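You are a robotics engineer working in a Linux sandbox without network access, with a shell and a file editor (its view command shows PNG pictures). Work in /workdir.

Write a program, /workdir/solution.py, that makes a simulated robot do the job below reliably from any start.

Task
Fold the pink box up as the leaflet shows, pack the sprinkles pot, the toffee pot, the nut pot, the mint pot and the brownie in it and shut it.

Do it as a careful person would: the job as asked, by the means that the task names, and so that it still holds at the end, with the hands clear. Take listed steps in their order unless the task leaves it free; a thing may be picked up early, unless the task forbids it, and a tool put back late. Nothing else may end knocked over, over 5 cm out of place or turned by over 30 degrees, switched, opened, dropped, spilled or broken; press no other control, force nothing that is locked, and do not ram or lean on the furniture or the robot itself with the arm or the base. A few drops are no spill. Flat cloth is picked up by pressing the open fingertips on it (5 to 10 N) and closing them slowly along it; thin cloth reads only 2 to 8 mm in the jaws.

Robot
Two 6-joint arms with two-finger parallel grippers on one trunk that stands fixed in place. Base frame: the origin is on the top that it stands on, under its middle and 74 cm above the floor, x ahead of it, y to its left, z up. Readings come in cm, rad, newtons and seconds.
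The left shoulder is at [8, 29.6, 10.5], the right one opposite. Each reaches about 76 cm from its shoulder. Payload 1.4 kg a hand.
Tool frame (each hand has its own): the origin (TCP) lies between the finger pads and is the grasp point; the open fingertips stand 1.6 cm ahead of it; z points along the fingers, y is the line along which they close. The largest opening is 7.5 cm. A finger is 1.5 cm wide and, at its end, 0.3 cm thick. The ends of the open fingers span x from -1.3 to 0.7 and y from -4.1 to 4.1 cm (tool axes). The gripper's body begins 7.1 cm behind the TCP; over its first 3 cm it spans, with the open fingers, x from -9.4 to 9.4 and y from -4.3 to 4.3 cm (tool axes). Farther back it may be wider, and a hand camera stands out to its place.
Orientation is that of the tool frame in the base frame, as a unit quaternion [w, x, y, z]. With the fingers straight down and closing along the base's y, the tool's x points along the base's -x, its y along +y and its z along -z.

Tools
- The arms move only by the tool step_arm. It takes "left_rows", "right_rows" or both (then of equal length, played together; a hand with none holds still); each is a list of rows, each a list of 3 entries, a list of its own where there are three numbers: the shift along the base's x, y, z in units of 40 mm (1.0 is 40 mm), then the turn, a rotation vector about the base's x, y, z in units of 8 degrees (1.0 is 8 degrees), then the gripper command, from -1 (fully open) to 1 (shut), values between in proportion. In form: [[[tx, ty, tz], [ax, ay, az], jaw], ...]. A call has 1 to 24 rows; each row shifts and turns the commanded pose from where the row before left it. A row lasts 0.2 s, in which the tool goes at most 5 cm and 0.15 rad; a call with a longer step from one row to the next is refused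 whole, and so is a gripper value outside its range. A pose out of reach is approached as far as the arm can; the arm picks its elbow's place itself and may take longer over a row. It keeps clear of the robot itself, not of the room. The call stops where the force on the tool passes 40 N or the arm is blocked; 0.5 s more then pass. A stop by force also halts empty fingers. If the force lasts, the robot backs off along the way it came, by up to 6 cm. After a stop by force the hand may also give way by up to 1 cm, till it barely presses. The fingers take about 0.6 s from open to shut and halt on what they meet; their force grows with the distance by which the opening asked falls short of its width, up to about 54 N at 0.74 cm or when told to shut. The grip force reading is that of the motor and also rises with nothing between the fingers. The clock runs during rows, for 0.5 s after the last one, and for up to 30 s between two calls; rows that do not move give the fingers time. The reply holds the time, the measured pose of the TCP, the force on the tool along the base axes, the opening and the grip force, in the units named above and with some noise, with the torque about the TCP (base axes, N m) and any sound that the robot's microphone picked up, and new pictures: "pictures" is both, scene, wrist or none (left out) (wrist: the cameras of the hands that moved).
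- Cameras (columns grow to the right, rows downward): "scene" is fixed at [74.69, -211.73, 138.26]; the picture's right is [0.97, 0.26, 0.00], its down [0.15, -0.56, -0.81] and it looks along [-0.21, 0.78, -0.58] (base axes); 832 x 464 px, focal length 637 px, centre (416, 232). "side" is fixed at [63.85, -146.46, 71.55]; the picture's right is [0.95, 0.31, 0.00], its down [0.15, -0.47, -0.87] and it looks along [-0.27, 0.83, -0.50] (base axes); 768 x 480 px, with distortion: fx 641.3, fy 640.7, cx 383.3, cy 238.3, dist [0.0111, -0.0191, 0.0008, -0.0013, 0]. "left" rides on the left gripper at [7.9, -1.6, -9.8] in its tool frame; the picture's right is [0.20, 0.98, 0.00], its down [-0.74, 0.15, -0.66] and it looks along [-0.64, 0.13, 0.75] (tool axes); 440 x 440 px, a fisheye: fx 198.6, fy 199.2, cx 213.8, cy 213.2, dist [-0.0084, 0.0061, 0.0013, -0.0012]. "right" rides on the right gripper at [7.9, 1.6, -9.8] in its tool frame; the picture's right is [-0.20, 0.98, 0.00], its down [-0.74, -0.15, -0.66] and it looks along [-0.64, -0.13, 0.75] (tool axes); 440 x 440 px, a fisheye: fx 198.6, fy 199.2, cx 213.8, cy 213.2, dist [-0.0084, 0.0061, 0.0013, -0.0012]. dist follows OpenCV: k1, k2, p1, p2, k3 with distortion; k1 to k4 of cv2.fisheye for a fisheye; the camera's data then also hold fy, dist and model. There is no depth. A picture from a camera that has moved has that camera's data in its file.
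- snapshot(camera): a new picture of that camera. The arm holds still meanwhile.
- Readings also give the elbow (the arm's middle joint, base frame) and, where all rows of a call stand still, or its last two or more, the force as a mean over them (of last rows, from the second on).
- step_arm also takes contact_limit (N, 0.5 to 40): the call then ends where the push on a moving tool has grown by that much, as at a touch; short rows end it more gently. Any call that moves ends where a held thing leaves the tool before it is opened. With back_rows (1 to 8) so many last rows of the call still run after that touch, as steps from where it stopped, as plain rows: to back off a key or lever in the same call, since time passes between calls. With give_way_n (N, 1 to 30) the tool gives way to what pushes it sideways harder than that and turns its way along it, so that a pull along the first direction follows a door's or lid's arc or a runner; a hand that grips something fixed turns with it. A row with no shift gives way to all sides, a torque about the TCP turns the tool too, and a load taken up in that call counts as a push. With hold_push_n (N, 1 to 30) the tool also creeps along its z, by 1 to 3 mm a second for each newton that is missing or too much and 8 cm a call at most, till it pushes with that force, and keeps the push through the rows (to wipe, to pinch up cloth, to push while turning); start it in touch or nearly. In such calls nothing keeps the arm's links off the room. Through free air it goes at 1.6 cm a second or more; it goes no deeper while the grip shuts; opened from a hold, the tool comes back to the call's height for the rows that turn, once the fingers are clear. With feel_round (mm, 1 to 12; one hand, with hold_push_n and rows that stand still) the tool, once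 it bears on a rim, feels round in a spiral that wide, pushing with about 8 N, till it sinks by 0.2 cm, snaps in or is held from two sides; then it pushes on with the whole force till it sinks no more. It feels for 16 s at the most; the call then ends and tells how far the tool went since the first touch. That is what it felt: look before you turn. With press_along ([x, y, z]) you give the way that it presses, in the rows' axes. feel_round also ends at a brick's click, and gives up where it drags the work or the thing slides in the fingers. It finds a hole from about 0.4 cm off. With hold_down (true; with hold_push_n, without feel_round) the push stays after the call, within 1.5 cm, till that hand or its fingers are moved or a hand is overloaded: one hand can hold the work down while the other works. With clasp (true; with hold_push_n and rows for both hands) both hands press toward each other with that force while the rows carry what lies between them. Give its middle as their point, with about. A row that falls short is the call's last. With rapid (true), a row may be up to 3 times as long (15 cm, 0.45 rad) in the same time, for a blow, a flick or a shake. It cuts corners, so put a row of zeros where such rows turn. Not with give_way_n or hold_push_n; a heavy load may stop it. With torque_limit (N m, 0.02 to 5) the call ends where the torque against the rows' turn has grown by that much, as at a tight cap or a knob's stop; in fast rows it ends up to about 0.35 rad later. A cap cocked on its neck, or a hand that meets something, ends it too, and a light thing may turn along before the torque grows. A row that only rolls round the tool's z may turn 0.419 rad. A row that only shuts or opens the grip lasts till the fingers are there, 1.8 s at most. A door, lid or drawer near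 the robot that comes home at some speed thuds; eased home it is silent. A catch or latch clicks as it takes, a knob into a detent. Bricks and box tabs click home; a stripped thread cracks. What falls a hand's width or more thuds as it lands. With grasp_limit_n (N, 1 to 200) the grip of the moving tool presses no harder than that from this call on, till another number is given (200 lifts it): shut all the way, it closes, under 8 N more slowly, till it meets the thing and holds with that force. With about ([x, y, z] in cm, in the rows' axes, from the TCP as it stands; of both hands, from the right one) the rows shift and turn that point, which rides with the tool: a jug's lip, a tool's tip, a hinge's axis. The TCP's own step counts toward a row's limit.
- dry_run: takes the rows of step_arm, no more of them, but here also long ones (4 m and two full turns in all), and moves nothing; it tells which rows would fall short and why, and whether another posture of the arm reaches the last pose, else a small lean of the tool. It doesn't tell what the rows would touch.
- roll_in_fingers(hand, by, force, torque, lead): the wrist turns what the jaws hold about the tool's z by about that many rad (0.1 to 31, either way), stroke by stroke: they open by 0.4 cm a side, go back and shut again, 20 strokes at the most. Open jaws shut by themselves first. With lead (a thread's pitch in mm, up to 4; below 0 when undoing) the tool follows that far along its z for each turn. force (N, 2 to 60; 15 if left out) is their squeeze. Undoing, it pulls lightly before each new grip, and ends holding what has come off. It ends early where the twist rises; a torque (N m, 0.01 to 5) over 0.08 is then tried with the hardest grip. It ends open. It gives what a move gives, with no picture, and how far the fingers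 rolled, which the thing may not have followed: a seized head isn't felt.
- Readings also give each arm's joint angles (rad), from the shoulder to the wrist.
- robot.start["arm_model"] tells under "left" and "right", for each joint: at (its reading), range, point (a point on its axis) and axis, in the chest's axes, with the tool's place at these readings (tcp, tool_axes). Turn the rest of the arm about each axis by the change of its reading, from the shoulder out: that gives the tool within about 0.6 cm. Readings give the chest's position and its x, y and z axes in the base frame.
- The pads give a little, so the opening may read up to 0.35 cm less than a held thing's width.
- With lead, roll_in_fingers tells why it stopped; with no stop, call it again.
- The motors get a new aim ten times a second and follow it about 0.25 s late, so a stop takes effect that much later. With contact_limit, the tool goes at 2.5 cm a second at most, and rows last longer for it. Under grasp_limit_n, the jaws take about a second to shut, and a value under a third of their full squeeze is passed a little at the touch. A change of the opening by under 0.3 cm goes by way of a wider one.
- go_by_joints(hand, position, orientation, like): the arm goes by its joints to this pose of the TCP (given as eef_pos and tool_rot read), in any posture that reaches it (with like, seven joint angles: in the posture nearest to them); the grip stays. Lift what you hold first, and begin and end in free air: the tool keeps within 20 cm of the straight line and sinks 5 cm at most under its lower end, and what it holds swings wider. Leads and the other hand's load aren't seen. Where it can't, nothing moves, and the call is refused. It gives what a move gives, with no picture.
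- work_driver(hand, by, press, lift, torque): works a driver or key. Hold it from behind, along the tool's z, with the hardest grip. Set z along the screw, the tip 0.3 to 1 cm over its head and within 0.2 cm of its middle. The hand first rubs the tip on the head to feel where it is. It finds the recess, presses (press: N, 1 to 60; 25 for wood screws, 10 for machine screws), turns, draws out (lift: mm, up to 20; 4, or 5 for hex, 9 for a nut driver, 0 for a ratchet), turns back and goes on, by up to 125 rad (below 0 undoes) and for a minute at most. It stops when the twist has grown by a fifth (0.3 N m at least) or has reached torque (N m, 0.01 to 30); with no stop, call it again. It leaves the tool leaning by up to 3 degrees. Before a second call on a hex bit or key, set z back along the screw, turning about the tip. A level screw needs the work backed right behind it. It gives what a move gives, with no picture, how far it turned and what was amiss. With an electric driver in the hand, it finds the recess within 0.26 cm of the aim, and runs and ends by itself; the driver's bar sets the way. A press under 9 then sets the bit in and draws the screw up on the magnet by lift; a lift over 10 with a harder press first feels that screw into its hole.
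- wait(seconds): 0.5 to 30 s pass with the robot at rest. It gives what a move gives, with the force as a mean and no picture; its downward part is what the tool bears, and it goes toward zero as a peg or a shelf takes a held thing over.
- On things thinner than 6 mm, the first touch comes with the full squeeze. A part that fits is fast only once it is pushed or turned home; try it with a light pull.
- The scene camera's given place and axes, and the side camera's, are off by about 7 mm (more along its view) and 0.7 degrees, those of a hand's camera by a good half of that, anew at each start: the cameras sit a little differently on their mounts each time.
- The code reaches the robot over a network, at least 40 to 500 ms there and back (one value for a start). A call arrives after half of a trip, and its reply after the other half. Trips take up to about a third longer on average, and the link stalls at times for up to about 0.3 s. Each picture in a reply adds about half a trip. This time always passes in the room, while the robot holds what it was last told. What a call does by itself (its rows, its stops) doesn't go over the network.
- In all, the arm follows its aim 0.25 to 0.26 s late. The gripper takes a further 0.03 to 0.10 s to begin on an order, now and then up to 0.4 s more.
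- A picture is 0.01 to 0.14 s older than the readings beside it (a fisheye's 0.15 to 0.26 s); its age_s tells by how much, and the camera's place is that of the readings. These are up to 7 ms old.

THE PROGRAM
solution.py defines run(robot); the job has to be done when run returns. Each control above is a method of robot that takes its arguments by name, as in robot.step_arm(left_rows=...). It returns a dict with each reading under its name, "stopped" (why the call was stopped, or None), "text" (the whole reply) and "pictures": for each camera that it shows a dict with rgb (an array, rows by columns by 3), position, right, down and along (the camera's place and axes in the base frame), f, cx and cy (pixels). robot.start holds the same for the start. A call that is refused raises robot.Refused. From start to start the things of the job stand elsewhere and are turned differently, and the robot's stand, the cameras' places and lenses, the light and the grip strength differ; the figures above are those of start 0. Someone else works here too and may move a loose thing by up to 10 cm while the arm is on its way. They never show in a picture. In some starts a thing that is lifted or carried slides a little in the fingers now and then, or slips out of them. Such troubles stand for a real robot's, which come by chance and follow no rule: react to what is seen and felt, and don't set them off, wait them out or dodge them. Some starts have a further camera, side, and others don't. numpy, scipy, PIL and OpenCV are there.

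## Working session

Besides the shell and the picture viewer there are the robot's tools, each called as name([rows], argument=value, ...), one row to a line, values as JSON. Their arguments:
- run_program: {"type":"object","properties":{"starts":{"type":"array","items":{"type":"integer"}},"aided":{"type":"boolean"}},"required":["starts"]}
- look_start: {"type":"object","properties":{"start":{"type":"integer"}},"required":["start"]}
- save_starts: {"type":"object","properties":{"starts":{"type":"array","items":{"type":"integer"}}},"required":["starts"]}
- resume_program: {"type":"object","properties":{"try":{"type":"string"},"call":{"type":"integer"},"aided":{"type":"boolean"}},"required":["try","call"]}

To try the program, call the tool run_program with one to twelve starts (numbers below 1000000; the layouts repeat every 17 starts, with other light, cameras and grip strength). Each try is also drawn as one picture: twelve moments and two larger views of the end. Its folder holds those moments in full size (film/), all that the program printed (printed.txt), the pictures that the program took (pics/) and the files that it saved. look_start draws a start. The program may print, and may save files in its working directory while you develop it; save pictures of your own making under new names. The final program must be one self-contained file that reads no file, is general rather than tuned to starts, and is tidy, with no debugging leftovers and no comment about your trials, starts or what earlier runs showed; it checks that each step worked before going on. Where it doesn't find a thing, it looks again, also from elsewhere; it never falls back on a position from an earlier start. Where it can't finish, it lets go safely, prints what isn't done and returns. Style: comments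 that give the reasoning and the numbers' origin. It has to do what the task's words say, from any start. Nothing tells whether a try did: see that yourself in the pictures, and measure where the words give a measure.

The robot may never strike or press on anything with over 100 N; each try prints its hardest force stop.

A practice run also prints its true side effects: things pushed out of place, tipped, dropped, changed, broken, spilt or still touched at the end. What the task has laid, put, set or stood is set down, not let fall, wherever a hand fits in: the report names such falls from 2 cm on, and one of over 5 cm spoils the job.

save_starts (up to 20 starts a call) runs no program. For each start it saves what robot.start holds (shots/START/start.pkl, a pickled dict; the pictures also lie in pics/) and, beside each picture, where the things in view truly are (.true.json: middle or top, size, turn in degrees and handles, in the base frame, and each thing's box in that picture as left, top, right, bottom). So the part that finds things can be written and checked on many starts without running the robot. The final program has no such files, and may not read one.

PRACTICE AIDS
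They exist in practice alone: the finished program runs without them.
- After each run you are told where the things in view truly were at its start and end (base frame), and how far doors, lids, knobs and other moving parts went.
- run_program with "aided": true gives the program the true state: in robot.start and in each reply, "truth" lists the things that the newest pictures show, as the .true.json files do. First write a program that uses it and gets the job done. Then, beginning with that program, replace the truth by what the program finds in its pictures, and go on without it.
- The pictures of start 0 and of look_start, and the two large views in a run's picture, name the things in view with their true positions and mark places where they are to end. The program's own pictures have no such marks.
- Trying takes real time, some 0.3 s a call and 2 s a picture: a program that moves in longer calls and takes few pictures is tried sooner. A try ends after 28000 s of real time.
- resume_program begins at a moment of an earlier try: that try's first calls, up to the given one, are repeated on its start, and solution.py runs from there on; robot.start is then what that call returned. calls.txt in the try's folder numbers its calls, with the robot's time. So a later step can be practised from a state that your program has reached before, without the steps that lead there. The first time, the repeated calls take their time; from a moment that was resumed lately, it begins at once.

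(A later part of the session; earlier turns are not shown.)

run_program(starts=[48,49,50,51,53,54,55,56,57,58,61,64], aided=true)

```text
start 48: the program ran to its end; ended at 655 s after 338 calls; force stops 1, the hardest at 40 N; side effects: none; picture: runs/077_start48/film.png
truly, at the start (base frame, cm): pink box middle [25.5, -36.9, 0.2], turned 43.0 degrees; sprinkles pot middle [61.8, -51.4, 1.4], turned 30.0 degrees; pink box inside top [25.4, -36.8, 0.3], turned 43.0 degrees; toffee pot middle [16.4, 4.0, 1.4], turned 137.0 degrees; nut pot middle [53.0, -45.7, 1.4], turned 173.0 degrees; mint pot middle [53.4, -63.7, 1.4], turned 171.0 degrees; brownie middle [65.1, -35.9, 1.2], turned 168.0 degrees; pink box left side middle [17.3, -44.6, 0.2], turned to 0.0 degrees (shut 90.0, open 0.0); pink box left front ear middle [25.4, -53.1, 0.2], turned to -0.0 degrees (shut 90.0, open 0.0); black shaft seal middle [28.3, 15.6, 0.7], turned -43.0 degrees; pink box left back ear middle [9.3, -36.1, 0.2], turned to 0.0 degrees (shut 90.0, open 0.0); pink box front wall middle [33.5, -45.4, 0.2], turned to -0.0 degrees (shut 90.0, open 0.0); pink box wall top middle [35.5, -47.5, 0.2], turned to -0.0 degrees (shut 90.0, open 0.0); pink box inner wall middle [37.5, -49.6, 0.2], turned to 0.0 degrees (shut 90.0, open 0.0); pink box back wall middle [17.4, -28.4, 0.2], turned to -0.0 degrees (shut 90.0, open 0.0); pink box left lid wing middle [2.1, -27.0, 0.2], turned to 0.0 degrees (shut 90.0, open 0.0)
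truly, at the end (base frame, cm): pink box middle [23.1, -25.7, 0.2], turned 45.0 degrees; sprinkles pot middle [61.8, -51.4, 1.4], turned 30.0 degrees; pink box inside top [23.0, -25.6, 0.3], turned 45.0 degrees; toffee pot middle [19.2, 7.2, 1.4], turned 143.0 degrees; nut pot middle [55.1, -40.5, 1.4], turned 175.0 degrees; mint pot middle [58.8, -43.0, 1.4], turned 173.0 degrees; brownie middle [65.1, -35.9, 1.2], turned 168.0 degrees; pink box inner wall middle [30.6, -33.3, 6.8], turned to 42.3 degrees (shut 90.0, open 0.0); pink box wall top middle [31.7, -34.5, 4.5], turned to 36.7 degrees (shut 90.0, open 0.0); pink box left front ear middle [24.6, -36.8, 3.5], turned to 88.3 degrees (shut 90.0, open 0.0); pink box front wall middle [30.6, -33.3, 2.2], turned to 52.3 degrees (shut 90.0, open 0.0); pink box right front ear middle [34.0, -27.5, 3.4], turned to 88.3 degrees (shut 90.0, open 0.0); pink box left side middle [16.3, -32.4, 2.6], turned to 70.4 degrees (shut 90.0, open 0.0); pink box right side middle [29.8, -19.1, 2.6], turned to 74.1 degrees (shut 90.0, open 0.0); pink box right lid wing middle [14.1, -2.0, 0.2], turned to 1.2 degrees (shut 90.0, open 0.0); pink box left back ear middle [12.1, -24.3, 3.5], turned to 92.3 degrees (shut 90.0, open 0.0)
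truly, parts that move: pink box left side turns from 90 (shut) to 0 (open) degrees: 0 at the start, 0 to 137.2 on the way, 70.4 at the end; pink box left front ear turns from 90 (shut) to 0 (open) degrees: -0 at the start, -7.4 to 172 on the way, 88.3 at the end; pink box left back ear turns from 90 (shut) to 0 (open) degrees: 0 at the start, -6.8 to 172 on the way, 92.3 at the end; pink box front wall turns from 90 (shut) to 0 (open) degrees: -0 at the start, -0 to 91.2 on the way, 52.3 at the end; pink box wall top turns from 90 (shut) to 0 (open) degrees: -0 at the start, -0 to 65.7 on the way, 36.7 at the end; pink box inner wall turns from 90 (shut) to 0 (open) degrees: 0 at the start, 0 to 76.8 on the way, 42.3 at the end; pink box back wall turns from 90 (shut) to 0 (open) degrees: -0 at the start, -16 to 8.4 on the way, -0.3 at the end; pink box left lid wing turns from 90 (shut) to 0 (open) degrees: 0 at the start, 0 to 0.1 on the way, 0.1 at the end
ABORT GiveUp('the front wall cannot be rolled over')

start 49: the program crashed; ended at 1188 s after 579 calls; force stops 0; side effects: none; picture: runs/077_start49/film.png
truly, at the start (base frame, cm): pink box middle [23.6, -38.8, 0.2], turned 48.0 degrees; sprinkles pot middle [43.4, -57.0, 1.4], turned 38.0 degrees; pink box inside top [23.4, -38.7, 0.3], turned 48.0 degrees; toffee pot middle [32.6, -14.6, 1.4], turned -69.0 degrees; nut pot middle [43.8, -28.7, 1.4], turned 160.0 degrees; mint pot middle [46.9, -41.3, 1.4], turned 83.0 degrees; brownie middle [54.2, -31.9, 1.2], turned 62.0 degrees; pink box left side middle [16.0, -47.1, 0.2], turned to 0.0 degrees (shut 90.0, open 0.0); pink box left front ear middle [24.7, -55.0, 0.2], turned to -0.0 degrees (shut 90.0, open 0.0); black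 shaft seal middle [24.7, 19.1, 0.7], turned -43.0 degrees; pink box left back ear middle [7.4, -39.3, 0.2], turned to 0.0 degrees (shut 90.0, open 0.0); pink box front wall middle [32.3, -46.7, 0.2], turned to -0.0 degrees (shut 90.0, open 0.0); pink box wall top middle [34.4, -48.6, 0.2], turned to -0.0 degrees (shut 90.0, open 0.0); pink box inner wall middle [36.5, -50.6, 0.2], turned to 0.0 degrees (shut 90.0, open 0.0); pink box back wall middle [14.9, -30.9, 0.2], turned to -0.0 degrees (shut 90.0, open 0.0); pink box left lid wing middle [-0.5, -30.7, 0.2], turned to 0.0 degrees (shut 90.0, open 0.0)
truly, at the end (base frame, cm): pink box middle [48.8, -65.0, 0.2], turned 45.0 degrees; sprinkles pot middle [60.7, -51.2, 1.4], turned 73.0 degrees; pink box inside top [48.7, -64.9, 0.3], turned 45.0 degrees; toffee pot middle [56.6, -42.2, 1.4], turned -127.0 degrees; nut pot middle [61.1, -34.1, 1.4], turned 124.0 degrees; mint pot middle [60.9, -44.5, 1.4], turned 73.0 degrees; brownie middle [71.1, -41.1, 1.2], turned 74.0 degrees; churn crank middle [65.8, -22.0, 2.2], turned -122.0 degrees; napkin carton middle [80.6, -29.7, 5.5], turned -39.0 degrees; pink box right side middle [55.0, -58.9, 2.7], turned to 89.2 degrees (shut 90.0, open 0.0); pink box right back ear middle [46.6, -54.5, 2.7], turned to 85.9 degrees (shut 90.0, open 0.0); pink box right lid wing middle [38.7, -43.2, 5.1], turned to 87.9 degrees (shut 90.0, open 0.0); box leaflet middle [44.1, -1.8, 13.3], turned -45.0 degrees; pink box right front ear middle [59.2, -67.2, 2.7], turned to 89.6 degrees (shut 90.0, open 0.0); pink box back wall middle [40.6, -56.8, 0.7], turned to 13.2 degrees (shut 90.0, open 0.0); pink box lid middle [32.8, -49.0, 3.1], turned to -1.4 degrees (shut 90.0,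 open 0.0)
truly, parts that move: pink box left side turns from 90 (shut) to 0 (open) degrees: 0 at the start, -0.1 to 138.5 on the way, 88.7 at the end; pink box left front ear turns from 90 (shut) to 0 (open) degrees: -0 at the start, -8.2 to 172 on the way, 89.6 at the end; pink box left back ear turns from 90 (shut) to 0 (open) degrees: 0 at the start, -7.3 to 172 on the way, 92.8 at the end; pink box front wall turns from 90 (shut) to 0 (open) degrees: -0 at the start, -0 to 90.7 on the way, 89.5 at the end; pink box wall top turns from 90 (shut) to 0 (open) degrees: -0 at the start, -0 to 90.4 on the way, 80.1 at the end; pink box inner wall turns from 90 (shut) to 0 (open) degrees: 0 at the start, 0 to 107.6 on the way, 99 at the end; pink box back wall turns from 90 (shut) to 0 (open) degrees: -0 at the start, -5.7 to 57.6 on the way, 13.2 at the end; pink box left lid wing turns from 90 (shut) to 0 (open) degrees: 0 at the start, 0 to 162 on the way, 85.6 at the end
Traceback (most recent call last):
  File "solution.py", line 1892, in run
    try: job(robot)
         ~~~^^^^^^^
  File "solution.py", line 1896, in job
    h=find_blank(Counted(robot)); whole_job(h); PEEK(h,'scene')
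                                  ~~~~~~~~~^^^
  File "solution.py", line 1775, in whole_job
    fill(h, things)
    ~~~~^^^^^^^^^^^
  File "solution.py", line 1753, in fill
    pack(h, things, served); SAVE('packed', h, h.other, things=[])
    ~~~~^^^^^^^^^^^^^^^^^^^
  File "solution.py", line 1571, in pack
    if not attempt(h, move_thing, thing, things, lambda: (h.at(*seat, 0), turn), failures, 9.5): break
           ~~~~~~~^^^^^^^^^^^^^^^^^^^^^^^^^^^^^^^^^^^^^^^^^^^^^^^^^^^^^^^^^^^^^^^^^^^^^^^^^^^^^
  File "solution.py", line 1644, in attempt
    step(h, *more, **options)
    ~~~~^^^^^^^^^^^^^^^^^^^^^
  File "solution.py", line 1459, in move_thing
    if not refind(h, thing, things): raise Stopped(f'a {thing.kind} is not where it was')
           ~~~~~~^^^^^^^^^^^^^^^^^^
  File "solution.py", line 1433, in refind
    strays += [new] * (new.kind == thing.kind and new.score > 0.85)
              ~~~~~~^~~~~~~~~~~~~~~~~~~~~~~~~~~~~~~~~~~~~~~~~~~~~~~
TypeError: can't multiply sequence by non-int of type 'numpy.bool'

start 50: the program ran to its end; ended at 739 s after 388 calls; force stops 1, the hardest at 45 N; side effects: none; picture: runs/077_start50/film.png
truly, at the start (base frame, cm): pink box middle [26.8, -27.5, 0.2], turned 53.0 degrees; sprinkles pot middle [41.5, -20.9, 1.6], turned -27.0 degrees; pink box inside top [26.7, -27.4, 0.3], turned 53.0 degrees; toffee pot middle [33.0, -11.2, 1.4], turned 139.0 degrees; nut pot middle [58.0, -31.1, 1.4], turned 42.0 degrees; mint pot middle [49.5, -51.3, 1.4], turned -127.0 degrees; brownie middle [55.1, -38.4, 1.2], turned 124.0 degrees; black shaft seal middle [28.3, 15.6, 0.7], turned -43.0 degrees; pink box left front ear middle [29.4, -43.5, 0.2], turned to 0.0 degrees (shut 90.0, open 0.0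); pink box left side middle [20.0, -36.5, 0.2], turned to -0.0 degrees (shut 90.0, open 0.0); pink box left back ear middle [10.7, -29.4, 0.2], turned to 0.0 degrees (shut 90.0, open 0.0); pink box front wall middle [36.1, -34.6, 0.2], turned to 0.0 degrees (shut 90.0, open 0.0); pink box wall top middle [38.4, -36.4, 0.2], turned to 0.0 degrees (shut 90.0, open 0.0); pink box inner wall middle [40.7, -38.1, 0.2], turned to 0.0 degrees (shut 90.0, open 0.0); box leaflet middle [46.8, -2.1, 13.3], turned -48.0 degrees; pink box back wall middle [17.5, -20.4, 0.2], turned to -0.0 degrees (shut 90.0, open 0.0)
truly, at the end (base frame, cm): pink box middle [24.4, -25.0, 0.2], turned 46.0 degrees; sprinkles pot middle [62.1, -36.5, 1.4], turned -58.0 degrees; pink box inside top [24.2, -24.9, 0.3], turned 46.0 degrees; toffee pot middle [18.4, 9.7, 1.4], turned 177.0 degrees; nut pot middle [67.2, -31.7, 1.4], turned 71.0 degrees; mint pot middle [60.8, -42.7, 1.4], turned -114.0 degrees; brownie middle [61.7, -50.7, 1.2], turned 99.0 degrees; pink box inner wall middle [32.2, -32.7, 7.0], turned to 34.3 degrees (shut 90.0, open 0.0); pink box wall top middle [33.1, -33.6, 4.5], turned to 35.6 degrees (shut 90.0, open 0.0); pink box left front ear middle [25.8, -36.0, 3.6], turned to 91.7 degrees (shut 90.0, open 0.0); pink box front wall middle [32.0, -32.6, 2.2], turned to 52.3 degrees (shut 90.0, open 0.0); pink box right front ear middle [35.1, -26.5, 3.4], turned to 92.9 degrees (shut 90.0, open 0.0); pink box left side middle [17.7, -31.9, 2.6], turned to 69.5 degrees (shut 90.0, open 0.0); pink box right side middle [30.9, -18.4, 2.6], turned to 75.6 degrees (shut 90.0, open 0.0); pink box right lid wing middle [14.9, -1.5, 0.2], turned to 0.5 degrees (shut 90.0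, open 0.0); pink box left back ear middle [13.4, -23.9, 3.5], turned to 93.4 degrees (shut 90.0, open 0.0)
truly, parts that move: pink box left front ear turns from 90 (shut) to 0 (open) degrees: 0 at the start, -6.5 to 172 on the way, 91.7 at the end; pink box left side turns from 90 (shut) to 0 (open) degrees: -0 at the start, -0.1 to 137.5 on the way, 69.5 at the end; pink box left back ear turns from 90 (shut) to 0 (open) degrees: 0 at the start, -6 to 172 on the way, 93.4 at the end; pink box front wall turns from 90 (shut) to 0 (open) degrees: 0 at the start, 0 to 91.2 on the way, 52.3 at the end; pink box wall top turns from 90 (shut) to 0 (open) degrees: 0 at the start, 0 to 65.4 on the way, 35.6 at the end; pink box inner wall turns from 90 (shut) to 0 (open) degrees: 0 at the start, 0 to 65 on the way, 34.3 at the end; pink box back wall turns from 90 (shut) to 0 (open) degrees: -0 at the start, -3.5 to 6.8 on the way, 0 at the end; pink box right front ear turns from 90 (shut) to 0 (open) degrees: 0 at the start, -8.2 to 172 on the way, 92.9 at the end
ABORT GiveUp('the front wall cannot be rolled over')

start 51: the program ran to its end; ended at 1592 s after 745 calls; force stops 0; side effects: none; picture: runs/077_start51/film.png
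truly, at the start (base frame, cm): pink box middle [26.3, -39.1, 0.2], turned 55.0 degrees; sprinkles pot middle [42.8, -24.3, 1.4], turned -168.0 degrees; pink box inside top [26.2, -39.0, 0.3], turned 55.0 degrees; toffee pot middle [24.5, -3.5, 1.4], turned -76.0 degrees; nut pot middle [48.5, -54.1, 1.4], turned 12.0 degrees; mint pot middle [44.2, -69.0, 1.4], turned -23.0 degrees; brownie middle [56.0, -42.5, 1.2], turned -126.0 degrees; pink box left side middle [19.8, -48.2, 0.2], turned to 0.0 degrees (shut 90.0, open 0.0); pink box left back ear middle [10.3, -41.5, 0.2], turned to 0.0 degrees (shut 90.0, open 0.0); pink box left front ear middle [29.4, -55.0, 0.2], turned to -0.0 degrees (shut 90.0, open 0.0); black shaft seal middle [28.3, 15.6, 0.7], turned -43.0 degrees; pink box back wall middle [16.7, -32.3, 0.2], turned to -0.0 degrees (shut 90.0, open 0.0); pink box front wall middle [35.9, -45.8, 0.2], turned to -0.0 degrees (shut 90.0, open 0.0); pink box wall top middle [38.2, -47.5, 0.2], turned to -0.0 degrees (shut 90.0, open 0.0); pink box left lid wing middle [1.4, -33.9, 0.2], turned to 0.0 degrees (shut 90.0, open 0.0); pink box inner wall middle [40.6, -49.2, 0.2], turned to -0.0 degrees (shut 90.0, open 0.0)
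truly, at the end (base frame, cm): pink box middle [31.9, -36.7, 0.2], turned 32.0 degrees; sprinkles pot middle [30.5, -42.4, 1.7], turned 106.0 degrees; pink box inside top [31.8, -36.6, 0.3], turned 32.0 degrees; toffee pot middle [25.5, -34.9, 1.7], turned -150.0 degrees; nut pot middle [37.2, -37.3, 1.7], turned 3.0 degrees; mint pot middle [32.7, -30.1, 1.7], turned -4.0 degrees; brownie middle [31.0, -36.1, 1.5], turned 168.0 degrees; pink box lid middle [31.6, -36.3, 5.0], turned to 91.6 degrees (shut 90.0, open 0.0); pink box wall top middle [36.6, -44.2, 5.3], turned to 80.5 degrees (shut 90.0, open 0.0); pink box right lid wing middle [38.6, -32.2, 3.0], turned to 91.5 degrees (shut 90.0, open 0.0); pink box left lid wing middle [24.8, -41.0, 3.0], turned to 88.0 degrees (shut 90.0, open 0.0); pink box back wall middle [27.0, -29.0, 2.7], turned to 90.3 degrees (shut 90.0, open 0.0); pink box right side middle [39.2, -32.1, 2.7], turned to 89.4 degrees (shut 90.0, open 0.0); pink box left side middle [24.6, -41.4, 2.7], turned to 89.6 degrees (shut 90.0, open 0.0); pink box lid flap middle [36.2, -43.6, 2.6], turned to 88.7 degrees (shut 90.0, open 0.0); pink box inner wall middle [36.4, -43.9, 2.9], turned to 98.6 degrees (shut 90.0, open 0.0)
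truly, parts that move: pink box left side turns from 90 (shut) to 0 (open) degrees: 0 at the start, -0.1 to 137.3 on the way, 89.6 at the end; pink box left back ear turns from 90 (shut) to 0 (open) degrees: 0 at the start, -5.6 to 172 on the way, 93.3 at the end; pink box left front ear turns from 90 (shut) to 0 (open) degrees: -0 at the start, -6.2 to 172 on the way, 89.6 at the end; pink box back wall turns from 90 (shut) to 0 (open) degrees: -0 at the start, -2.3 to 90.5 on the way, 90.3 at the end; pink box front wall turns from 90 (shut) to 0 (open) degrees: -0 at the start, -0 to 90.8 on the way, 89.5 at the end; pink box wall top turns from 90 (shut) to 0 (open) degrees: -0 at the start, -0 to 96.4 on the way, 80.5 at the end; pink box left lid wing turns from 90 (shut) to 0 (open) degrees: 0 at the start, 0 to 161.7 on the way, 88 at the end; pink box inner wall turns from 90 (shut) to 0 (open) degrees: -0 at the start, -0 to 107.9 on the way, 98.6 at the end

start 53: the program crashed; ended at 119 s after 59 calls; force stops 0; side effects: none; picture: runs/077_start53/film.png
truly, at the start (base frame, cm): pink box middle [30.5, -24.3, 0.2], turned 56.0 degrees; sprinkles pot middle [34.8, -53.0, 1.4], turned -60.0 degrees; pink box inside top [30.4, -24.2, 0.3], turned 56.0 degrees; toffee pot middle [22.9, 6.5, 1.4], turned 92.0 degrees; nut pot middle [63.5, -57.9, 1.4], turned -28.0 degrees; mint pot middle [49.3, -52.5, 1.4], turned 53.0 degrees; brownie middle [54.3, -47.4, 1.2], turned 122.0 degrees; black shaft seal middle [28.3, 15.6, 0.7], turned -43.0 degrees; pink box left side middle [24.2, -33.5, 0.2], turned to 0.0 degrees (shut 90.0, open 0.0); pink box left front ear middle [33.9, -40.2, 0.2], turned to -0.0 degrees (shut 90.0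, open 0.0); pink box left back ear middle [14.6, -26.9, 0.2], turned to 0.0 degrees (shut 90.0, open 0.0); pink box right lid wing middle [17.1, -2.7, 0.2], turned to 0.0 degrees (shut 90.0, open 0.0); pink box front wall middle [40.2, -30.9, 0.2], turned to -0.0 degrees (shut 90.0, open 0.0); pink box wall top middle [42.6, -32.6, 0.2], turned to -0.0 degrees (shut 90.0, open 0.0); pink box inner wall middle [44.9, -34.2, 0.2], turned to 0.0 degrees (shut 90.0, open 0.0); pink box left lid wing middle [5.6, -19.5, 0.2], turned to 0.0 degrees (shut 90.0, open 0.0)
truly, at the end (base frame, cm): pink box middle [30.5, -24.3, 0.2], turned 56.0 degrees; sprinkles pot middle [56.9, -38.8, 1.4], turned -40.0 degrees; pink box inside top [30.4, -24.2, 0.3], turned 56.0 degrees; toffee pot middle [22.9, 6.5, 1.4], turned 92.0 degrees; nut pot middle [63.5, -57.9, 1.4], turned -28.0 degrees; mint pot middle [61.8, -43.8, 1.4], turned 27.0 degrees; brownie middle [54.3, -47.4, 1.2], turned 122.0 degrees; black shaft seal middle [28.3, 15.6, 0.7], turned -43.0 degrees; churn crank middle [69.3, -25.5, 2.2], turned -122.0 degrees; pink box inner wall middle [44.9, -34.2, 0.2], turned to 0.0 degrees (shut 90.0, open 0.0); pink box wall top middle [42.6, -32.6, 0.2], turned to -0.0 degrees (shut 90.0, open 0.0); napkin carton middle [84.1, -33.2, 5.5], turned -39.0 degrees; pink box front wall middle [40.2, -30.9, 0.2], turned to -0.0 degrees (shut 90.0, open 0.0); pink box right front ear middle [46.6, -21.7, 0.2], turned to -0.0 degrees (shut 90.0, open 0.0); pink box left front ear middle [33.9, -40.2, 0.2], turned to -0.0 degrees (shut 90.0, open 0.0); pink box right lid wing middle [17.1, -2.7, 0.2], turned to 0.0 degrees (shut 90.0, open 0.0)
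truly, parts that move: pink box left side turns from 90 (shut) to 0 (open) degrees: 0 at the start, 0 to 0 on the way, 0 at the end; pink box left front ear turns from 90 (shut) to 0 (open) degrees: -0 at the start, -0 to -0 on the way, -0 at the end; pink box left back ear turns from 90 (shut) to 0 (open) degrees: 0 at the start, 0 to 0 on the way, 0 at the end; pink box right lid wing turns from 90 (shut) to 0 (open) degrees: 0 at the start, 0 to 0 on the way, 0 at the end; pink box front wall turns from 90 (shut) to 0 (open) degrees: -0 at the start, -0 to -0 on the way, -0 at the end; pink box wall top turns from 90 (shut) to 0 (open) degrees: -0 at the start, -0 to -0 on the way, -0 at the end; pink box inner wall turns from 90 (shut) to 0 (open) degrees: 0 at the start, 0 to 0 on the way, 0 at the end; pink box left lid wing turns from 90 (shut) to 0 (open) degrees: 0 at the start, 0 to 0 on the way, 0 at the end
Traceback (most recent call last):
  File "solution.py", line 1892, in run
    try: job(robot)
         ~~~^^^^^^^
  File "solution.py", line 1896, in job
    h=find_blank(Counted(robot)); whole_job(h); PEEK(h,'scene')
                                  ~~~~~~~~~^^^
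  File "solution.py", line 1770, in whole_job
    things = park(h); SAVE('parked', h, h.other, things=things)
  File "solution.py", line 1496, in park
    if not attempt(h, move_thing, thing, things, nearest_spot, failures): things, failures = survey(h)[0], failures + 1
           ~~~~~~~^^^^^^^^^^^^^^^^^^^^^^^^^^^^^^^^^^^^^^^^^^^^^^^^^^^^^^
  File "solution.py", line 1644, in attempt
    step(h, *more, **options)
    ~~~~^^^^^^^^^^^^^^^^^^^^^
  File "solution.py", line 1477, in move_thing
    if thing.p is not goal or not held or not refind(h, thing, things): raise Stopped(f'a {thing.kind} has not got to its place')
                                              ~~~~~~^^^^^^^^^^^^^^^^^^
  File "solution.py", line 1433, in refind
    strays += [new] * (new.kind == thing.kind and new.score > 0.85)
              ~~~~~~^~~~~~~~~~~~~~~~~~~~~~~~~~~~~~~~~~~~~~~~~~~~~~~
TypeError: can't multiply sequence by non-int of type 'numpy.bool'

start 54: the program crashed; ended at 1184 s after 539 calls; force stops 0; side effects: none; picture: runs/077_start54/film.png
truly, at the start (base frame, cm): pink box middle [28.0, -39.6, 0.2], turned 65.0 degrees; sprinkles pot middle [63.9, -45.2, 1.4], turned -133.0 degrees; pink box inside top [27.8, -39.6, 0.3], turned 65.0 degrees; toffee pot middle [25.9, -4.9, 1.4], turned -165.0 degrees; nut pot middle [50.9, -29.2, 1.4], turned 129.0 degrees; mint pot middle [53.1, -51.7, 1.4], turned 152.0 degrees; brownie middle [54.9, -60.0, 1.2], turned -46.0 degrees; pink box left side middle [23.2, -49.8, 0.2], turned to 0.0 degrees (shut 90.0, open 0.0); pink box left back ear middle [12.6, -44.8, 0.2], turned to 0.0 degrees (shut 90.0, open 0.0); black shaft seal middle [28.3, 15.6, 0.7], turned -43.0 degrees; pink box left front ear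 middle [33.8, -54.8, 0.2], turned to -0.0 degrees (shut 90.0, open 0.0); pink box back wall middle [17.4, -34.6, 0.2], turned to -0.0 degrees (shut 90.0, open 0.0); pink box left lid wing middle [2.6, -39.0, 0.2], turned to 0.0 degrees (shut 90.0, open 0.0); pink box front wall middle [38.6, -44.6, 0.2], turned to -0.0 degrees (shut 90.0, open 0.0); pink box lid middle [7.2, -29.9, 0.2], turned to 0.0 degrees (shut 90.0, open 0.0); pink box wall top middle [41.2, -45.9, 0.2], turned to -0.0 degrees (shut 90.0, open 0.0)
truly, at the end (base frame, cm): pink box middle [47.7, -63.9, 0.2], turned 45.0 degrees; sprinkles pot middle [63.9, -45.2, 1.4], turned -133.0 degrees; pink box inside top [47.6, -63.8, 0.3], turned 45.0 degrees; nut pot middle [54.8, -42.0, 1.4], turned 115.0 degrees; mint pot middle [59.6, -51.4, 1.4], turned 144.0 degrees; brownie middle [61.3, -36.5, 1.2], turned 5.0 degrees; churn crank middle [69.3, -25.5, 2.2], turned -122.0 degrees; pink box right side middle [53.9, -57.7, 2.7], turned to 89.0 degrees (shut 90.0, open 0.0); pink box right back ear middle [45.6, -53.6, 2.8], turned to 89.8 degrees (shut 90.0, open 0.0); pink box right lid wing middle [37.5, -42.3, 5.3], turned to 90.0 degrees (shut 90.0, open 0.0); napkin carton middle [84.1, -33.2, 5.5], turned -39.0 degrees; pink box back wall middle [39.5, -55.7, 0.8], turned to 13.9 degrees (shut 90.0, open 0.0); pink box right front ear middle [58.1, -66.0, 2.8], turned to 89.6 degrees (shut 90.0, open 0.0); pink box lid middle [31.7, -48.0, 3.2], turned to -1.5 degrees (shut 90.0, open 0.0); box leaflet middle [49.4, -3.9, 13.3], turned -40.0 degrees; pink box wall top middle [54.0, -70.1, 5.3], turned to 78.7 degrees (shut 90.0, open 0.0)
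truly, parts that move: pink box left side turns from 90 (shut) to 0 (open) degrees: 0 at the start, -0.1 to 137.5 on the way, 89.1 at the end; pink box left back ear turns from 90 (shut) to 0 (open) degrees: 0 at the start, -5.8 to 171.8 on the way, 93.6 at the end; pink box left front ear turns from 90 (shut) to 0 (open) degrees: -0 at the start, -6.7 to 172 on the way, 89.6 at the end; pink box back wall turns from 90 (shut) to 0 (open) degrees: -0 at the start, -13.5 to 56.9 on the way, 13.9 at the end; pink box left lid wing turns from 90 (shut) to 0 (open) degrees: 0 at the start, 0 to 163.7 on the way, 87.6 at the end; pink box front wall turns from 90 (shut) to 0 (open) degrees: -0 at the start, -0 to 90.7 on the way, 89.6 at the end; pink box lid turns from 90 (shut) to 0 (open) degrees: 0 at the start, -3.3 to 0.1 on the way, -1.5 at the end; pink box wall top turns from 90 (shut) to 0 (open) degrees: -0 at the start, -0 to 88.7 on the way, 78.7 at the end
Traceback (most recent call last):
  File "solution.py", line 1892, in run
    try: job(robot)
         ~~~^^^^^^^
  File "solution.py", line 1896, in job
    h=find_blank(Counted(robot)); whole_job(h); PEEK(h,'scene')
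                                  ~~~~~~~~~^^^
  File "solution.py", line 1775, in whole_job
    fill(h, things)
    ~~~~^^^^^^^^^^^
  File "solution.py", line 1753, in fill
    pack(h, things, served); SAVE('packed', h, h.other, things=[])
    ~~~~^^^^^^^^^^^^^^^^^^^
  File "solution.py", line 1571, in pack
    if not attempt(h, move_thing, thing, things, lambda: (h.at(*seat, 0), turn), failures, 9.5): break
           ~~~~~~~^^^^^^^^^^^^^^^^^^^^^^^^^^^^^^^^^^^^^^^^^^^^^^^^^^^^^^^^^^^^^^^^^^^^^^^^^^^^^
  File "solution.py", line 1644, in attempt
    step(h, *more, **options)
    ~~~~^^^^^^^^^^^^^^^^^^^^^
  File "solution.py", line 1459, in move_thing
    if not refind(h, thing, things): raise Stopped(f'a {thing.kind} is not where it was')
           ~~~~~~^^^^^^^^^^^^^^^^^^
  File "solution.py", line 1433, in refind
    strays += [new] * (new.kind == thing.kind and new.score > 0.85)
              ~~~~~~^~~~~~~~~~~~~~~~~~~~~~~~~~~~~~~~~~~~~~~~~~~~~~~
TypeError: can't multiply sequence by non-int of type 'numpy.bool'

start 55: the program crashed; ended at 1243 s after 583 calls; force stops 0; side effects: kit box leaflet is still touched; picture: runs/077_start55/film.png
truly, at the start (base frame, cm): pink box middle [21.2, -21.1, 0.2], turned 47.0 degrees; sprinkles pot middle [50.4, -45.2, 1.4], turned 98.0 degrees; pink box inside top [21.1, -21.0, 0.3], turned 47.0 degrees; toffee pot middle [18.2, 1.6, 1.4], turned 178.0 degrees; nut pot middle [37.9, -56.3, 1.4], turned -170.0 degrees; mint pot middle [43.0, -49.7, 1.4], turned -138.0 degrees; brownie middle [51.9, -26.7, 1.2], turned 58.0 degrees; pink box left front ear middle [22.2, -37.3, 0.2], turned to -0.0 degrees (shut 90.0, open 0.0); pink box left side middle [13.6, -29.4, 0.2], turned to 0.0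 degrees (shut 90.0, open 0.0); pink box inner wall middle [34.0, -33.0, 0.2], turned to 0.0 degrees (shut 90.0, open 0.0); pink box wall top middle [31.9, -31.0, 0.2], turned to -0.0 degrees (shut 90.0, open 0.0); pink box front wall middle [29.8, -29.1, 0.2], turned to -0.0 degrees (shut 90.0, open 0.0); black shaft seal middle [21.2, 22.6, 0.7], turned -43.0 degrees; box leaflet middle [39.7, 4.1, 13.3], turned -37.0 degrees; pink box left back ear middle [5.0, -21.5, 0.2], turned to 0.0 degrees (shut 90.0, open 0.0); pink box right front ear middle [37.4, -20.9, 0.2], turned to -0.0 degrees (shut 90.0, open 0.0)
truly, at the end (base frame, cm): pink box middle [51.3, -64.1, 0.2], turned 48.0 degrees; sprinkles pot middle [56.7, -63.6, 1.7], turned 124.0 degrees; pink box inside top [51.2, -64.0, 0.3], turned 48.0 degrees; toffee pot middle [49.8, -57.3, 1.7], turned 39.0 degrees; nut pot middle [51.1, -69.2, 1.7], turned 139.0 degrees; mint pot middle [60.8, -34.7, 1.4], turned -84.0 degrees; brownie middle [50.2, -63.6, 1.5], turned 92.0 degrees; pink box right back ear middle [48.6, -53.7, 2.7], turned to 86.5 degrees (shut 90.0, open 0.0); pink box right side middle [57.2, -57.7, 2.7], turned to 89.3 degrees (shut 90.0, open 0.0); pink box back wall middle [42.7, -56.2, 0.8], turned to 14.4 degrees (shut 90.0, open 0.0); pink box left back ear middle [41.0, -62.6, 2.8], turned to 93.3 degrees (shut 90.0, open 0.0); pink box wall top middle [57.8, -70.1, 5.3], turned to 79.4 degrees (shut 90.0, open 0.0); pink box left side middle [45.4, -70.5, 2.7], turned to 88.9 degrees (shut 90.0, open 0.0); pink box right front ear middle [61.7, -65.8, 2.7], turned to 89.6 degrees (shut 90.0, open 0.0); pink box inner wall middle [57.6, -69.8, 2.9], turned to 99.6 degrees (shut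 90.0, open 0.0); pink box front wall middle [58.1, -70.3, 2.7], turned to 89.5 degrees (shut 90.0, open 0.0)
truly, parts that move: pink box left front ear turns from 90 (shut) to 0 (open) degrees: -0 at the start, -8.7 to 172 on the way, 89.6 at the end; pink box left side turns from 90 (shut) to 0 (open) degrees: 0 at the start, -0.1 to 138.8 on the way, 88.9 at the end; pink box inner wall turns from 90 (shut) to 0 (open) degrees: 0 at the start, 0 to 108.8 on the way, 99.6 at the end; pink box wall top turns from 90 (shut) to 0 (open) degrees: -0 at the start, -0 to 90.9 on the way, 79.4 at the end; pink box front wall turns from 90 (shut) to 0 (open) degrees: -0 at the start, -0 to 90.7 on the way, 89.5 at the end; pink box left back ear turns from 90 (shut) to 0 (open) degrees: 0 at the start, -7.7 to 172 on the way, 93.3 at the end; pink box right front ear turns from 90 (shut) to 0 (open) degrees: -0 at the start, -9.4 to 172 on the way, 89.6 at the end; pink box right side turns from 90 (shut) to 0 (open) degrees: 0 at the start, -0.1 to 139.1 on the way, 89.3 at the end
Traceback (most recent call last):
  File "solution.py", line 1892, in run
    try: job(robot)
         ~~~^^^^^^^
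  File "solution.py", line 1896, in job
    h=find_blank(Counted(robot)); whole_job(h); PEEK(h,'scene')
                                  ~~~~~~~~~^^^
  File "solution.py", line 1775, in whole_job
    fill(h, things)
    ~~~~^^^^^^^^^^^
  File "solution.py", line 1753, in fill
    pack(h, things, served); SAVE('packed', h, h.other, things=[])
    ~~~~^^^^^^^^^^^^^^^^^^^
  File "solution.py", line 1571, in pack
    if not attempt(h, move_thing, thing, things, lambda: (h.at(*seat, 0), turn), failures, 9.5): break
           ~~~~~~~^^^^^^^^^^^^^^^^^^^^^^^^^^^^^^^^^^^^^^^^^^^^^^^^^^^^^^^^^^^^^^^^^^^^^^^^^^^^^
  File "solution.py", line 1644, in attempt
    step(h, *more, **options)
    ~~~~^^^^^^^^^^^^^^^^^^^^^
  File "solution.py", line 1477, in move_thing
    if thing.p is not goal or not held or not refind(h, thing, things): raise Stopped(f'a {thing.kind} has not got to its place')
                                              ~~~~~~^^^^^^^^^^^^^^^^^^
  File "solution.py", line 1433, in refind
    strays += [new] * (new.kind == thing.kind and new.score > 0.85)
              ~~~~~~^~~~~~~~~~~~~~~~~~~~~~~~~~~~~~~~~~~~~~~~~~~~~~~
TypeError: can't multiply sequence by non-int of type 'numpy.bool'

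start 56: the simulator could not run this start; take another

start 57: the program crashed; ended at 1188 s after 558 calls; force stops 0; side effects: none; picture: runs/077_start57/film.png
truly, at the start (base frame, cm): pink box middle [26.8, -35.0, 0.2], turned 29.0 degrees; sprinkles pot middle [69.1, -41.8, 1.4], turned 131.0 degrees; pink box inside top [26.7, -34.9, 0.3], turned 29.0 degrees; toffee pot middle [23.9, 0.9, 1.4], turned 123.0 degrees; nut pot middle [61.3, -36.6, 1.4], turned -108.0 degrees; mint pot middle [58.0, -59.2, 1.4], turned 119.0 degrees; brownie middle [47.4, -53.4, 1.2], turned 48.0 degrees; pink box left front ear middle [22.8, -50.7, 0.2], turned to -0.0 degrees (shut 90.0, open 0.0); pink box left side middle [17.0, -40.5, 0.2], turned to 0.0 degrees (shut 90.0, open 0.0); black shaft seal middle [28.3, 15.6, 0.7], turned -43.0 degrees; pink box front wall middle [32.5, -45.2, 0.2], turned to -0.0 degrees (shut 90.0, open 0.0); pink box wall top middle [34.0, -47.7, 0.2], turned to -0.0 degrees (shut 90.0, open 0.0); pink box inner wall middle [35.4, -50.2, 0.2], turned to 0.0 degrees (shut 90.0, open 0.0); pink box left back ear middle [11.3, -30.3, 0.2], turned to 0.0 degrees (shut 90.0, open 0.0); pink box back wall middle [21.0, -24.8, 0.2], turned to -0.0 degrees (shut 90.0, open 0.0); pink box right front ear middle [42.3, -39.8, 0.2], turned to -0.0 degrees (shut 90.0, open 0.0)
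truly, at the end (base frame, cm): pink box middle [50.8, -63.6, 0.2], turned 47.0 degrees; sprinkles pot middle [50.8, -69.2, 1.7], turned 50.0 degrees; pink box inside top [50.7, -63.5, 0.3], turned 47.0 degrees; toffee pot middle [23.6, 4.3, 1.4], turned 126.0 degrees; nut pot middle [61.3, -36.6, 1.4], turned -108.0 degrees; mint pot middle [56.2, -63.4, 1.7], turned 135.0 degrees; brownie middle [50.1, -63.4, 1.5], turned 91.0 degrees; pink box wall top middle [57.3, -69.7, 5.3], turned to 79.1 degrees (shut 90.0, open 0.0); pink box left front ear middle [53.3, -73.9, 2.7], turned to 89.6 degrees (shut 90.0, open 0.0); pink box inner wall middle [57.0, -69.5, 2.9], turned to 100.0 degrees (shut 90.0, open 0.0); pink box left side middle [44.9, -69.9, 2.7], turned to 89.3 degrees (shut 90.0, open 0.0); pink box front wall middle [57.5, -69.9, 2.7], turned to 89.5 degrees (shut 90.0, open 0.0); pink box right front ear middle [61.2, -65.5, 2.8], turned to 89.6 degrees (shut 90.0, open 0.0); pink box left back ear middle [40.5, -61.9, 2.7], turned to 92.0 degrees (shut 90.0, open 0.0); pink box right side middle [56.8, -57.3, 2.7], turned to 88.6 degrees (shut 90.0, open 0.0); pink box right back ear middle [48.6, -53.4, 2.8], turned to 93.3 degrees (shut 90.0, open 0.0)
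truly, parts that move: pink box left front ear turns from 90 (shut) to 0 (open) degrees: -0 at the start, -8.9 to 172 on the way, 89.6 at the end; pink box left side turns from 90 (shut) to 0 (open) degrees: 0 at the start, -0.1 to 137.8 on the way, 89.3 at the end; pink box front wall turns from 90 (shut) to 0 (open) degrees: -0 at the start, -0 to 90.7 on the way, 89.5 at the end; pink box wall top turns from 90 (shut) to 0 (open) degrees: -0 at the start, -0 to 87.2 on the way, 79.1 at the end; pink box inner wall turns from 90 (shut) to 0 (open) degrees: 0 at the start, 0 to 108.9 on the way, 100 at the end; pink box left back ear turns from 90 (shut) to 0 (open) degrees: 0 at the start, -7.9 to 171.2 on the way, 92 at the end; pink box back wall turns from 90 (shut) to 0 (open) degrees: -0 at the start, -2.3 to 57.3 on the way, 13.4 at the end; pink box right front ear turns from 90 (shut) to 0 (open) degrees: -0 at the start, -9.4 to 172 on the way, 89.6 at the end
Traceback (most recent call last):
  File "solution.py", line 1892, in run
    try: job(robot)
         ~~~^^^^^^^
  File "solution.py", line 1896, in job
    h=find_blank(Counted(robot)); whole_job(h); PEEK(h,'scene')
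                                  ~~~~~~~~~^^^
  File "solution.py", line 1775, in whole_job
    fill(h, things)
    ~~~~^^^^^^^^^^^
  File "solution.py", line 1753, in fill
    pack(h, things, served); SAVE('packed', h, h.other, things=[])
    ~~~~^^^^^^^^^^^^^^^^^^^
  File "solution.py", line 1571, in pack
    if not attempt(h, move_thing, thing, things, lambda: (h.at(*seat, 0), turn), failures, 9.5): break
           ~~~~~~~^^^^^^^^^^^^^^^^^^^^^^^^^^^^^^^^^^^^^^^^^^^^^^^^^^^^^^^^^^^^^^^^^^^^^^^^^^^^^
  File "solution.py", line 1644, in attempt
    step(h, *more, **options)
    ~~~~^^^^^^^^^^^^^^^^^^^^^
  File "solution.py", line 1477, in move_thing
    if thing.p is not goal or not held or not refind(h, thing, things): raise Stopped(f'a {thing.kind} has not got to its place')
                                              ~~~~~~^^^^^^^^^^^^^^^^^^
  File "solution.py", line 1433, in refind
    strays += [new] * (new.kind == thing.kind and new.score > 0.85)
              ~~~~~~^~~~~~~~~~~~~~~~~~~~~~~~~~~~~~~~~~~~~~~~~~~~~~~
TypeError: can't multiply sequence by non-int of type 'numpy.bool'

start 58: the program crashed; ended at 1244 s after 548 calls; force stops 0; side effects: none; picture: runs/077_start58/film.png
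truly, at the start (base frame, cm): pink box middle [25.7, -34.1, 0.2], turned 55.0 degrees; sprinkles pot middle [46.0, -63.7, 1.4], turned -59.0 degrees; pink box inside top [25.5, -34.0, 0.3], turned 55.0 degrees; toffee pot middle [13.7, 2.0, 1.4], turned 96.0 degrees; nut pot middle [36.8, -59.5, 1.4], turned 80.0 degrees; mint pot middle [44.5, -53.8, 1.4], turned -53.0 degrees; brownie middle [60.7, -49.4, 1.2], turned -48.0 degrees; pink box left side middle [19.3, -43.4, 0.2], turned to 0.0 degrees (shut 90.0, open 0.0); pink box left front ear middle [29.0, -50.0, 0.2], turned to -0.0 degrees (shut 90.0, open 0.0); black shaft seal middle [28.3, 15.6, 0.7], turned -43.0 degrees; pink box left back ear middle [9.7, -36.7, 0.2], turned to 0.0 degrees (shut 90.0, open 0.0); pink box front wall middle [35.3, -40.8, 0.2], turned to -0.0 degrees (shut 90.0, open 0.0); pink box wall top middle [37.7, -42.5, 0.2], turned to -0.0 degrees (shut 90.0, open 0.0); pink box back wall middle [16.0, -27.5, 0.2], turned to -0.0 degrees (shut 90.0, open 0.0); pink box inner wall middle [40.0, -44.1, 0.2], turned to 0.0 degrees (shut 90.0, open 0.0); pink box left lid wing middle [0.7, -29.3, 0.2], turned to 0.0 degrees (shut 90.0, open 0.0)
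truly, at the end (base frame, cm): pink box middle [49.4, -64.6, 0.2], turned 48.0 degrees; sprinkles pot middle [61.4, -41.2, 1.4], turned -50.0 degrees; pink box inside top [49.3, -64.5, 0.3], turned 48.0 degrees; toffee pot middle [23.5, 3.5, 1.4], turned 82.0 degrees; nut pot middle [56.0, -41.3, 1.4], turned 115.0 degrees; mint pot middle [61.2, -34.2, 1.4], turned 25.0 degrees; brownie middle [48.4, -64.2, 1.5], turned 3.0 degrees; pink box right side middle [55.3, -58.1, 2.7], turned to 89.1 degrees (shut 90.0, open 0.0); churn crank middle [69.3, -25.5, 2.2], turned -122.0 degrees; black shaft seal middle [28.3, 15.6, 0.7], turned -43.0 degrees; pink box right back ear middle [46.7, -54.3, 2.7], turned to 87.7 degrees (shut 90.0, open 0.0); pink box right lid wing middle [38.3, -43.5, 5.4], turned to 90.8 degrees (shut 90.0, open 0.0); napkin carton middle [84.1, -33.2, 5.5], turned -39.0 degrees; pink box right front ear middle [59.9, -66.2, 2.8], turned to 89.6 degrees (shut 90.0, open 0.0); pink box back wall middle [40.8, -56.8, 0.8], turned to 14.3 degrees (shut 90.0, open 0.0); pink box lid middle [32.7, -49.4, 3.3], turned to -1.5 degrees (shut 90.0, open 0.0)
truly, parts that move: pink box left side turns from 90 (shut) to 0 (open) degrees: 0 at the start, 0 to 137.5 on the way, 88.7 at the end; pink box left front ear turns from 90 (shut) to 0 (open) degrees: -0 at the start, -6.6 to 172 on the way, 89.6 at the end; pink box left back ear turns from 90 (shut) to 0 (open) degrees: 0 at the start, -6.1 to 172 on the way, 94.5 at the end; pink box front wall turns from 90 (shut) to 0 (open) degrees: -0 at the start, -0 to 90.8 on the way, 89.5 at the end; pink box wall top turns from 90 (shut) to 0 (open) degrees: -0 at the start, -0 to 88.9 on the way,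 79.5 at the end; pink box back wall turns from 90 (shut) to 0 (open) degrees: -0 at the start, -6.9 to 57.6 on the way, 14.3 at the end; pink box inner wall turns from 90 (shut) to 0 (open) degrees: 0 at the start, 0 to 108.3 on the way, 99.6 at the end; pink box left lid wing turns from 90 (shut) to 0 (open) degrees: 0 at the start, 0 to 165 on the way, 90.8 at the end
Traceback (most recent call last):
  File "solution.py", line 1892, in run
    try: job(robot)
         ~~~^^^^^^^
  File "solution.py", line 1896, in job
    h=find_blank(Counted(robot)); whole_job(h); PEEK(h,'scene')
                                  ~~~~~~~~~^^^
  File "solution.py", line 1775, in whole_job
    fill(h, things)
    ~~~~^^^^^^^^^^^
  File "solution.py", line 1753, in fill
    pack(h, things, served); SAVE('packed', h, h.other, things=[])
    ~~~~^^^^^^^^^^^^^^^^^^^
  File "solution.py", line 1571, in pack
    if not attempt(h, move_thing, thing, things, lambda: (h.at(*seat, 0), turn), failures, 9.5): break
           ~~~~~~~^^^^^^^^^^^^^^^^^^^^^^^^^^^^^^^^^^^^^^^^^^^^^^^^^^^^^^^^^^^^^^^^^^^^^^^^^^^^^
  File "solution.py", line 1644, in attempt
    step(h, *more, **options)
    ~~~~^^^^^^^^^^^^^^^^^^^^^
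  File "solution.py", line 1459, in move_thing
    if not refind(h, thing, things): raise Stopped(f'a {thing.kind} is not where it was')
           ~~~~~~^^^^^^^^^^^^^^^^^^
  File "solution.py", line 1433, in refind
    strays += [new] * (new.kind == thing.kind and new.score > 0.85)
              ~~~~~~^~~~~~~~~~~~~~~~~~~~~~~~~~~~~~~~~~~~~~~~~~~~~~~
TypeError: can't multiply sequence by non-int of type 'numpy.bool'

start 61: the program crashed; ended at 1329 s after 668 calls; force stops 0; side effects: none; picture: runs/077_start61/film.png
truly, at the start (base frame, cm): pink box middle [24.4, -39.4, 0.2], turned 50.0 degrees; sprinkles pot middle [62.1, -66.4, 1.4], turned -49.0 degrees; pink box inside top [24.3, -39.3, 0.3], turned 50.0 degrees; toffee pot middle [19.6, 0.2, 1.4], turned -134.0 degrees; nut pot middle [47.2, -52.9, 1.4], turned -135.0 degrees; mint pot middle [50.6, -38.4, 1.4], turned 155.0 degrees; brownie middle [61.9, -39.0, 1.2], turned -82.0 degrees; pink box left side middle [17.1, -48.0, 0.2], turned to 0.0 degrees (shut 90.0, open 0.0); pink box left front ear middle [26.1, -55.6, 0.2], turned to -0.0 degrees (shut 90.0, open 0.0); pink box left back ear middle [8.3, -40.4, 0.2], turned to 0.0 degrees (shut 90.0, open 0.0); black shaft seal middle [28.3, 15.6, 0.7], turned -43.0 degrees; pink box front wall middle [33.4, -47.0, 0.2], turned to -0.0 degrees (shut 90.0, open 0.0); pink box wall top middle [35.6, -48.9, 0.2], turned to -0.0 degrees (shut 90.0, open 0.0); pink box back wall middle [15.5, -31.8, 0.2], turned to -0.0 degrees (shut 90.0, open 0.0); pink box inner wall middle [37.7, -50.7, 0.2], turned to -0.0 degrees (shut 90.0, open 0.0); pink box left lid wing middle [0.1, -32.2, 0.2], turned to 0.0 degrees (shut 90.0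, open 0.0)
truly, at the end (base frame, cm): pink box middle [49.2, -66.2, 0.2], turned 48.0 degrees; sprinkles pot middle [67.9, -44.5, 1.4], turned -37.0 degrees; pink box inside top [49.1, -66.1, 0.3], turned 48.0 degrees; toffee pot middle [23.5, 4.7, 1.4], turned -157.0 degrees; nut pot middle [55.7, -65.4, 1.7], turned -119.0 degrees; mint pot middle [18.2, 10.0, 1.4], turned -89.0 degrees; brownie middle [48.5, -64.9, 1.5], turned -176.0 degrees; pink box wall top middle [55.8, -72.0, 5.3], turned to 80.1 degrees (shut 90.0, open 0.0); pink box right front ear middle [59.7, -67.7, 2.8], turned to 89.6 degrees (shut 90.0, open 0.0); pink box right side middle [55.0, -59.7, 2.7], turned to 89.0 degrees (shut 90.0, open 0.0); pink box inner wall middle [55.6, -71.8, 2.9], turned to 98.9 degrees (shut 90.0, open 0.0); pink box front wall middle [56.1, -72.3, 2.7], turned to 89.5 degrees (shut 90.0, open 0.0); pink box left front ear middle [52.1, -76.3, 2.6], turned to 89.6 degrees (shut 90.0, open 0.0); pink box right back ear middle [46.4, -55.9, 2.8], turned to 88.7 degrees (shut 90.0, open 0.0); pink box left side middle [43.5, -72.6, 2.7], turned to 91.5 degrees (shut 90.0, open 0.0); pink box left back ear middle [38.7, -64.5, 2.6], turned to 85.9 degrees (shut 90.0, open 0.0)
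truly, parts that move: pink box left side turns from 90 (shut) to 0 (open) degrees: 0 at the start, 0 to 137.3 on the way, 91.5 at the end; pink box left front ear turns from 90 (shut) to 0 (open) degrees: -0 at the start, -7.8 to 172 on the way, 89.6 at the end; pink box left back ear turns from 90 (shut) to 0 (open) degrees: 0 at the start, -6.9 to 172 on the way, 85.9 at the end; pink box front wall turns from 90 (shut) to 0 (open) degrees: -0 at the start, -0 to 90.6 on the way, 89.5 at the end; pink box wall top turns from 90 (shut) to 0 (open) degrees: -0 at the start, -0 to 97.1 on the way, 80.1 at the end; pink box back wall turns from 90 (shut) to 0 (open) degrees: -0 at the start, -2.1 to 57.8 on the way, 12.9 at the end; pink box inner wall turns from 90 (shut) to 0 (open) degrees: -0 at the start, -0 to 108.7 on the way, 98.9 at the end; pink box left lid wing turns from 90 (shut) to 0 (open) degrees: 0 at the start, 0 to 165.3 on the way, 88.3 at the end
Traceback (most recent call last):
  File "solution.py", line 1892, in run
    try: job(robot)
         ~~~^^^^^^^
  File "solution.py", line 1896, in job
    h=find_blank(Counted(robot)); whole_job(h); PEEK(h,'scene')
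                                  ~~~~~~~~~^^^
  File "solution.py", line 1775, in whole_job
    fill(h, things)
    ~~~~^^^^^^^^^^^
  File "solution.py", line 1753, in fill
    pack(h, things, served); SAVE('packed', h, h.other, things=[])
    ~~~~^^^^^^^^^^^^^^^^^^^
  File "solution.py", line 1571, in pack
    if not attempt(h, move_thing, thing, things, lambda: (h.at(*seat, 0), turn), failures, 9.5): break
           ~~~~~~~^^^^^^^^^^^^^^^^^^^^^^^^^^^^^^^^^^^^^^^^^^^^^^^^^^^^^^^^^^^^^^^^^^^^^^^^^^^^^
  File "solution.py", line 1644, in attempt
    step(h, *more, **options)
    ~~~~^^^^^^^^^^^^^^^^^^^^^
  File "solution.py", line 1477, in move_thing
    if thing.p is not goal or not held or not refind(h, thing, things): raise Stopped(f'a {thing.kind} has not got to its place')
                                              ~~~~~~^^^^^^^^^^^^^^^^^^
  File "solution.py", line 1433, in refind
    strays += [new] * (new.kind == thing.kind and new.score > 0.85)
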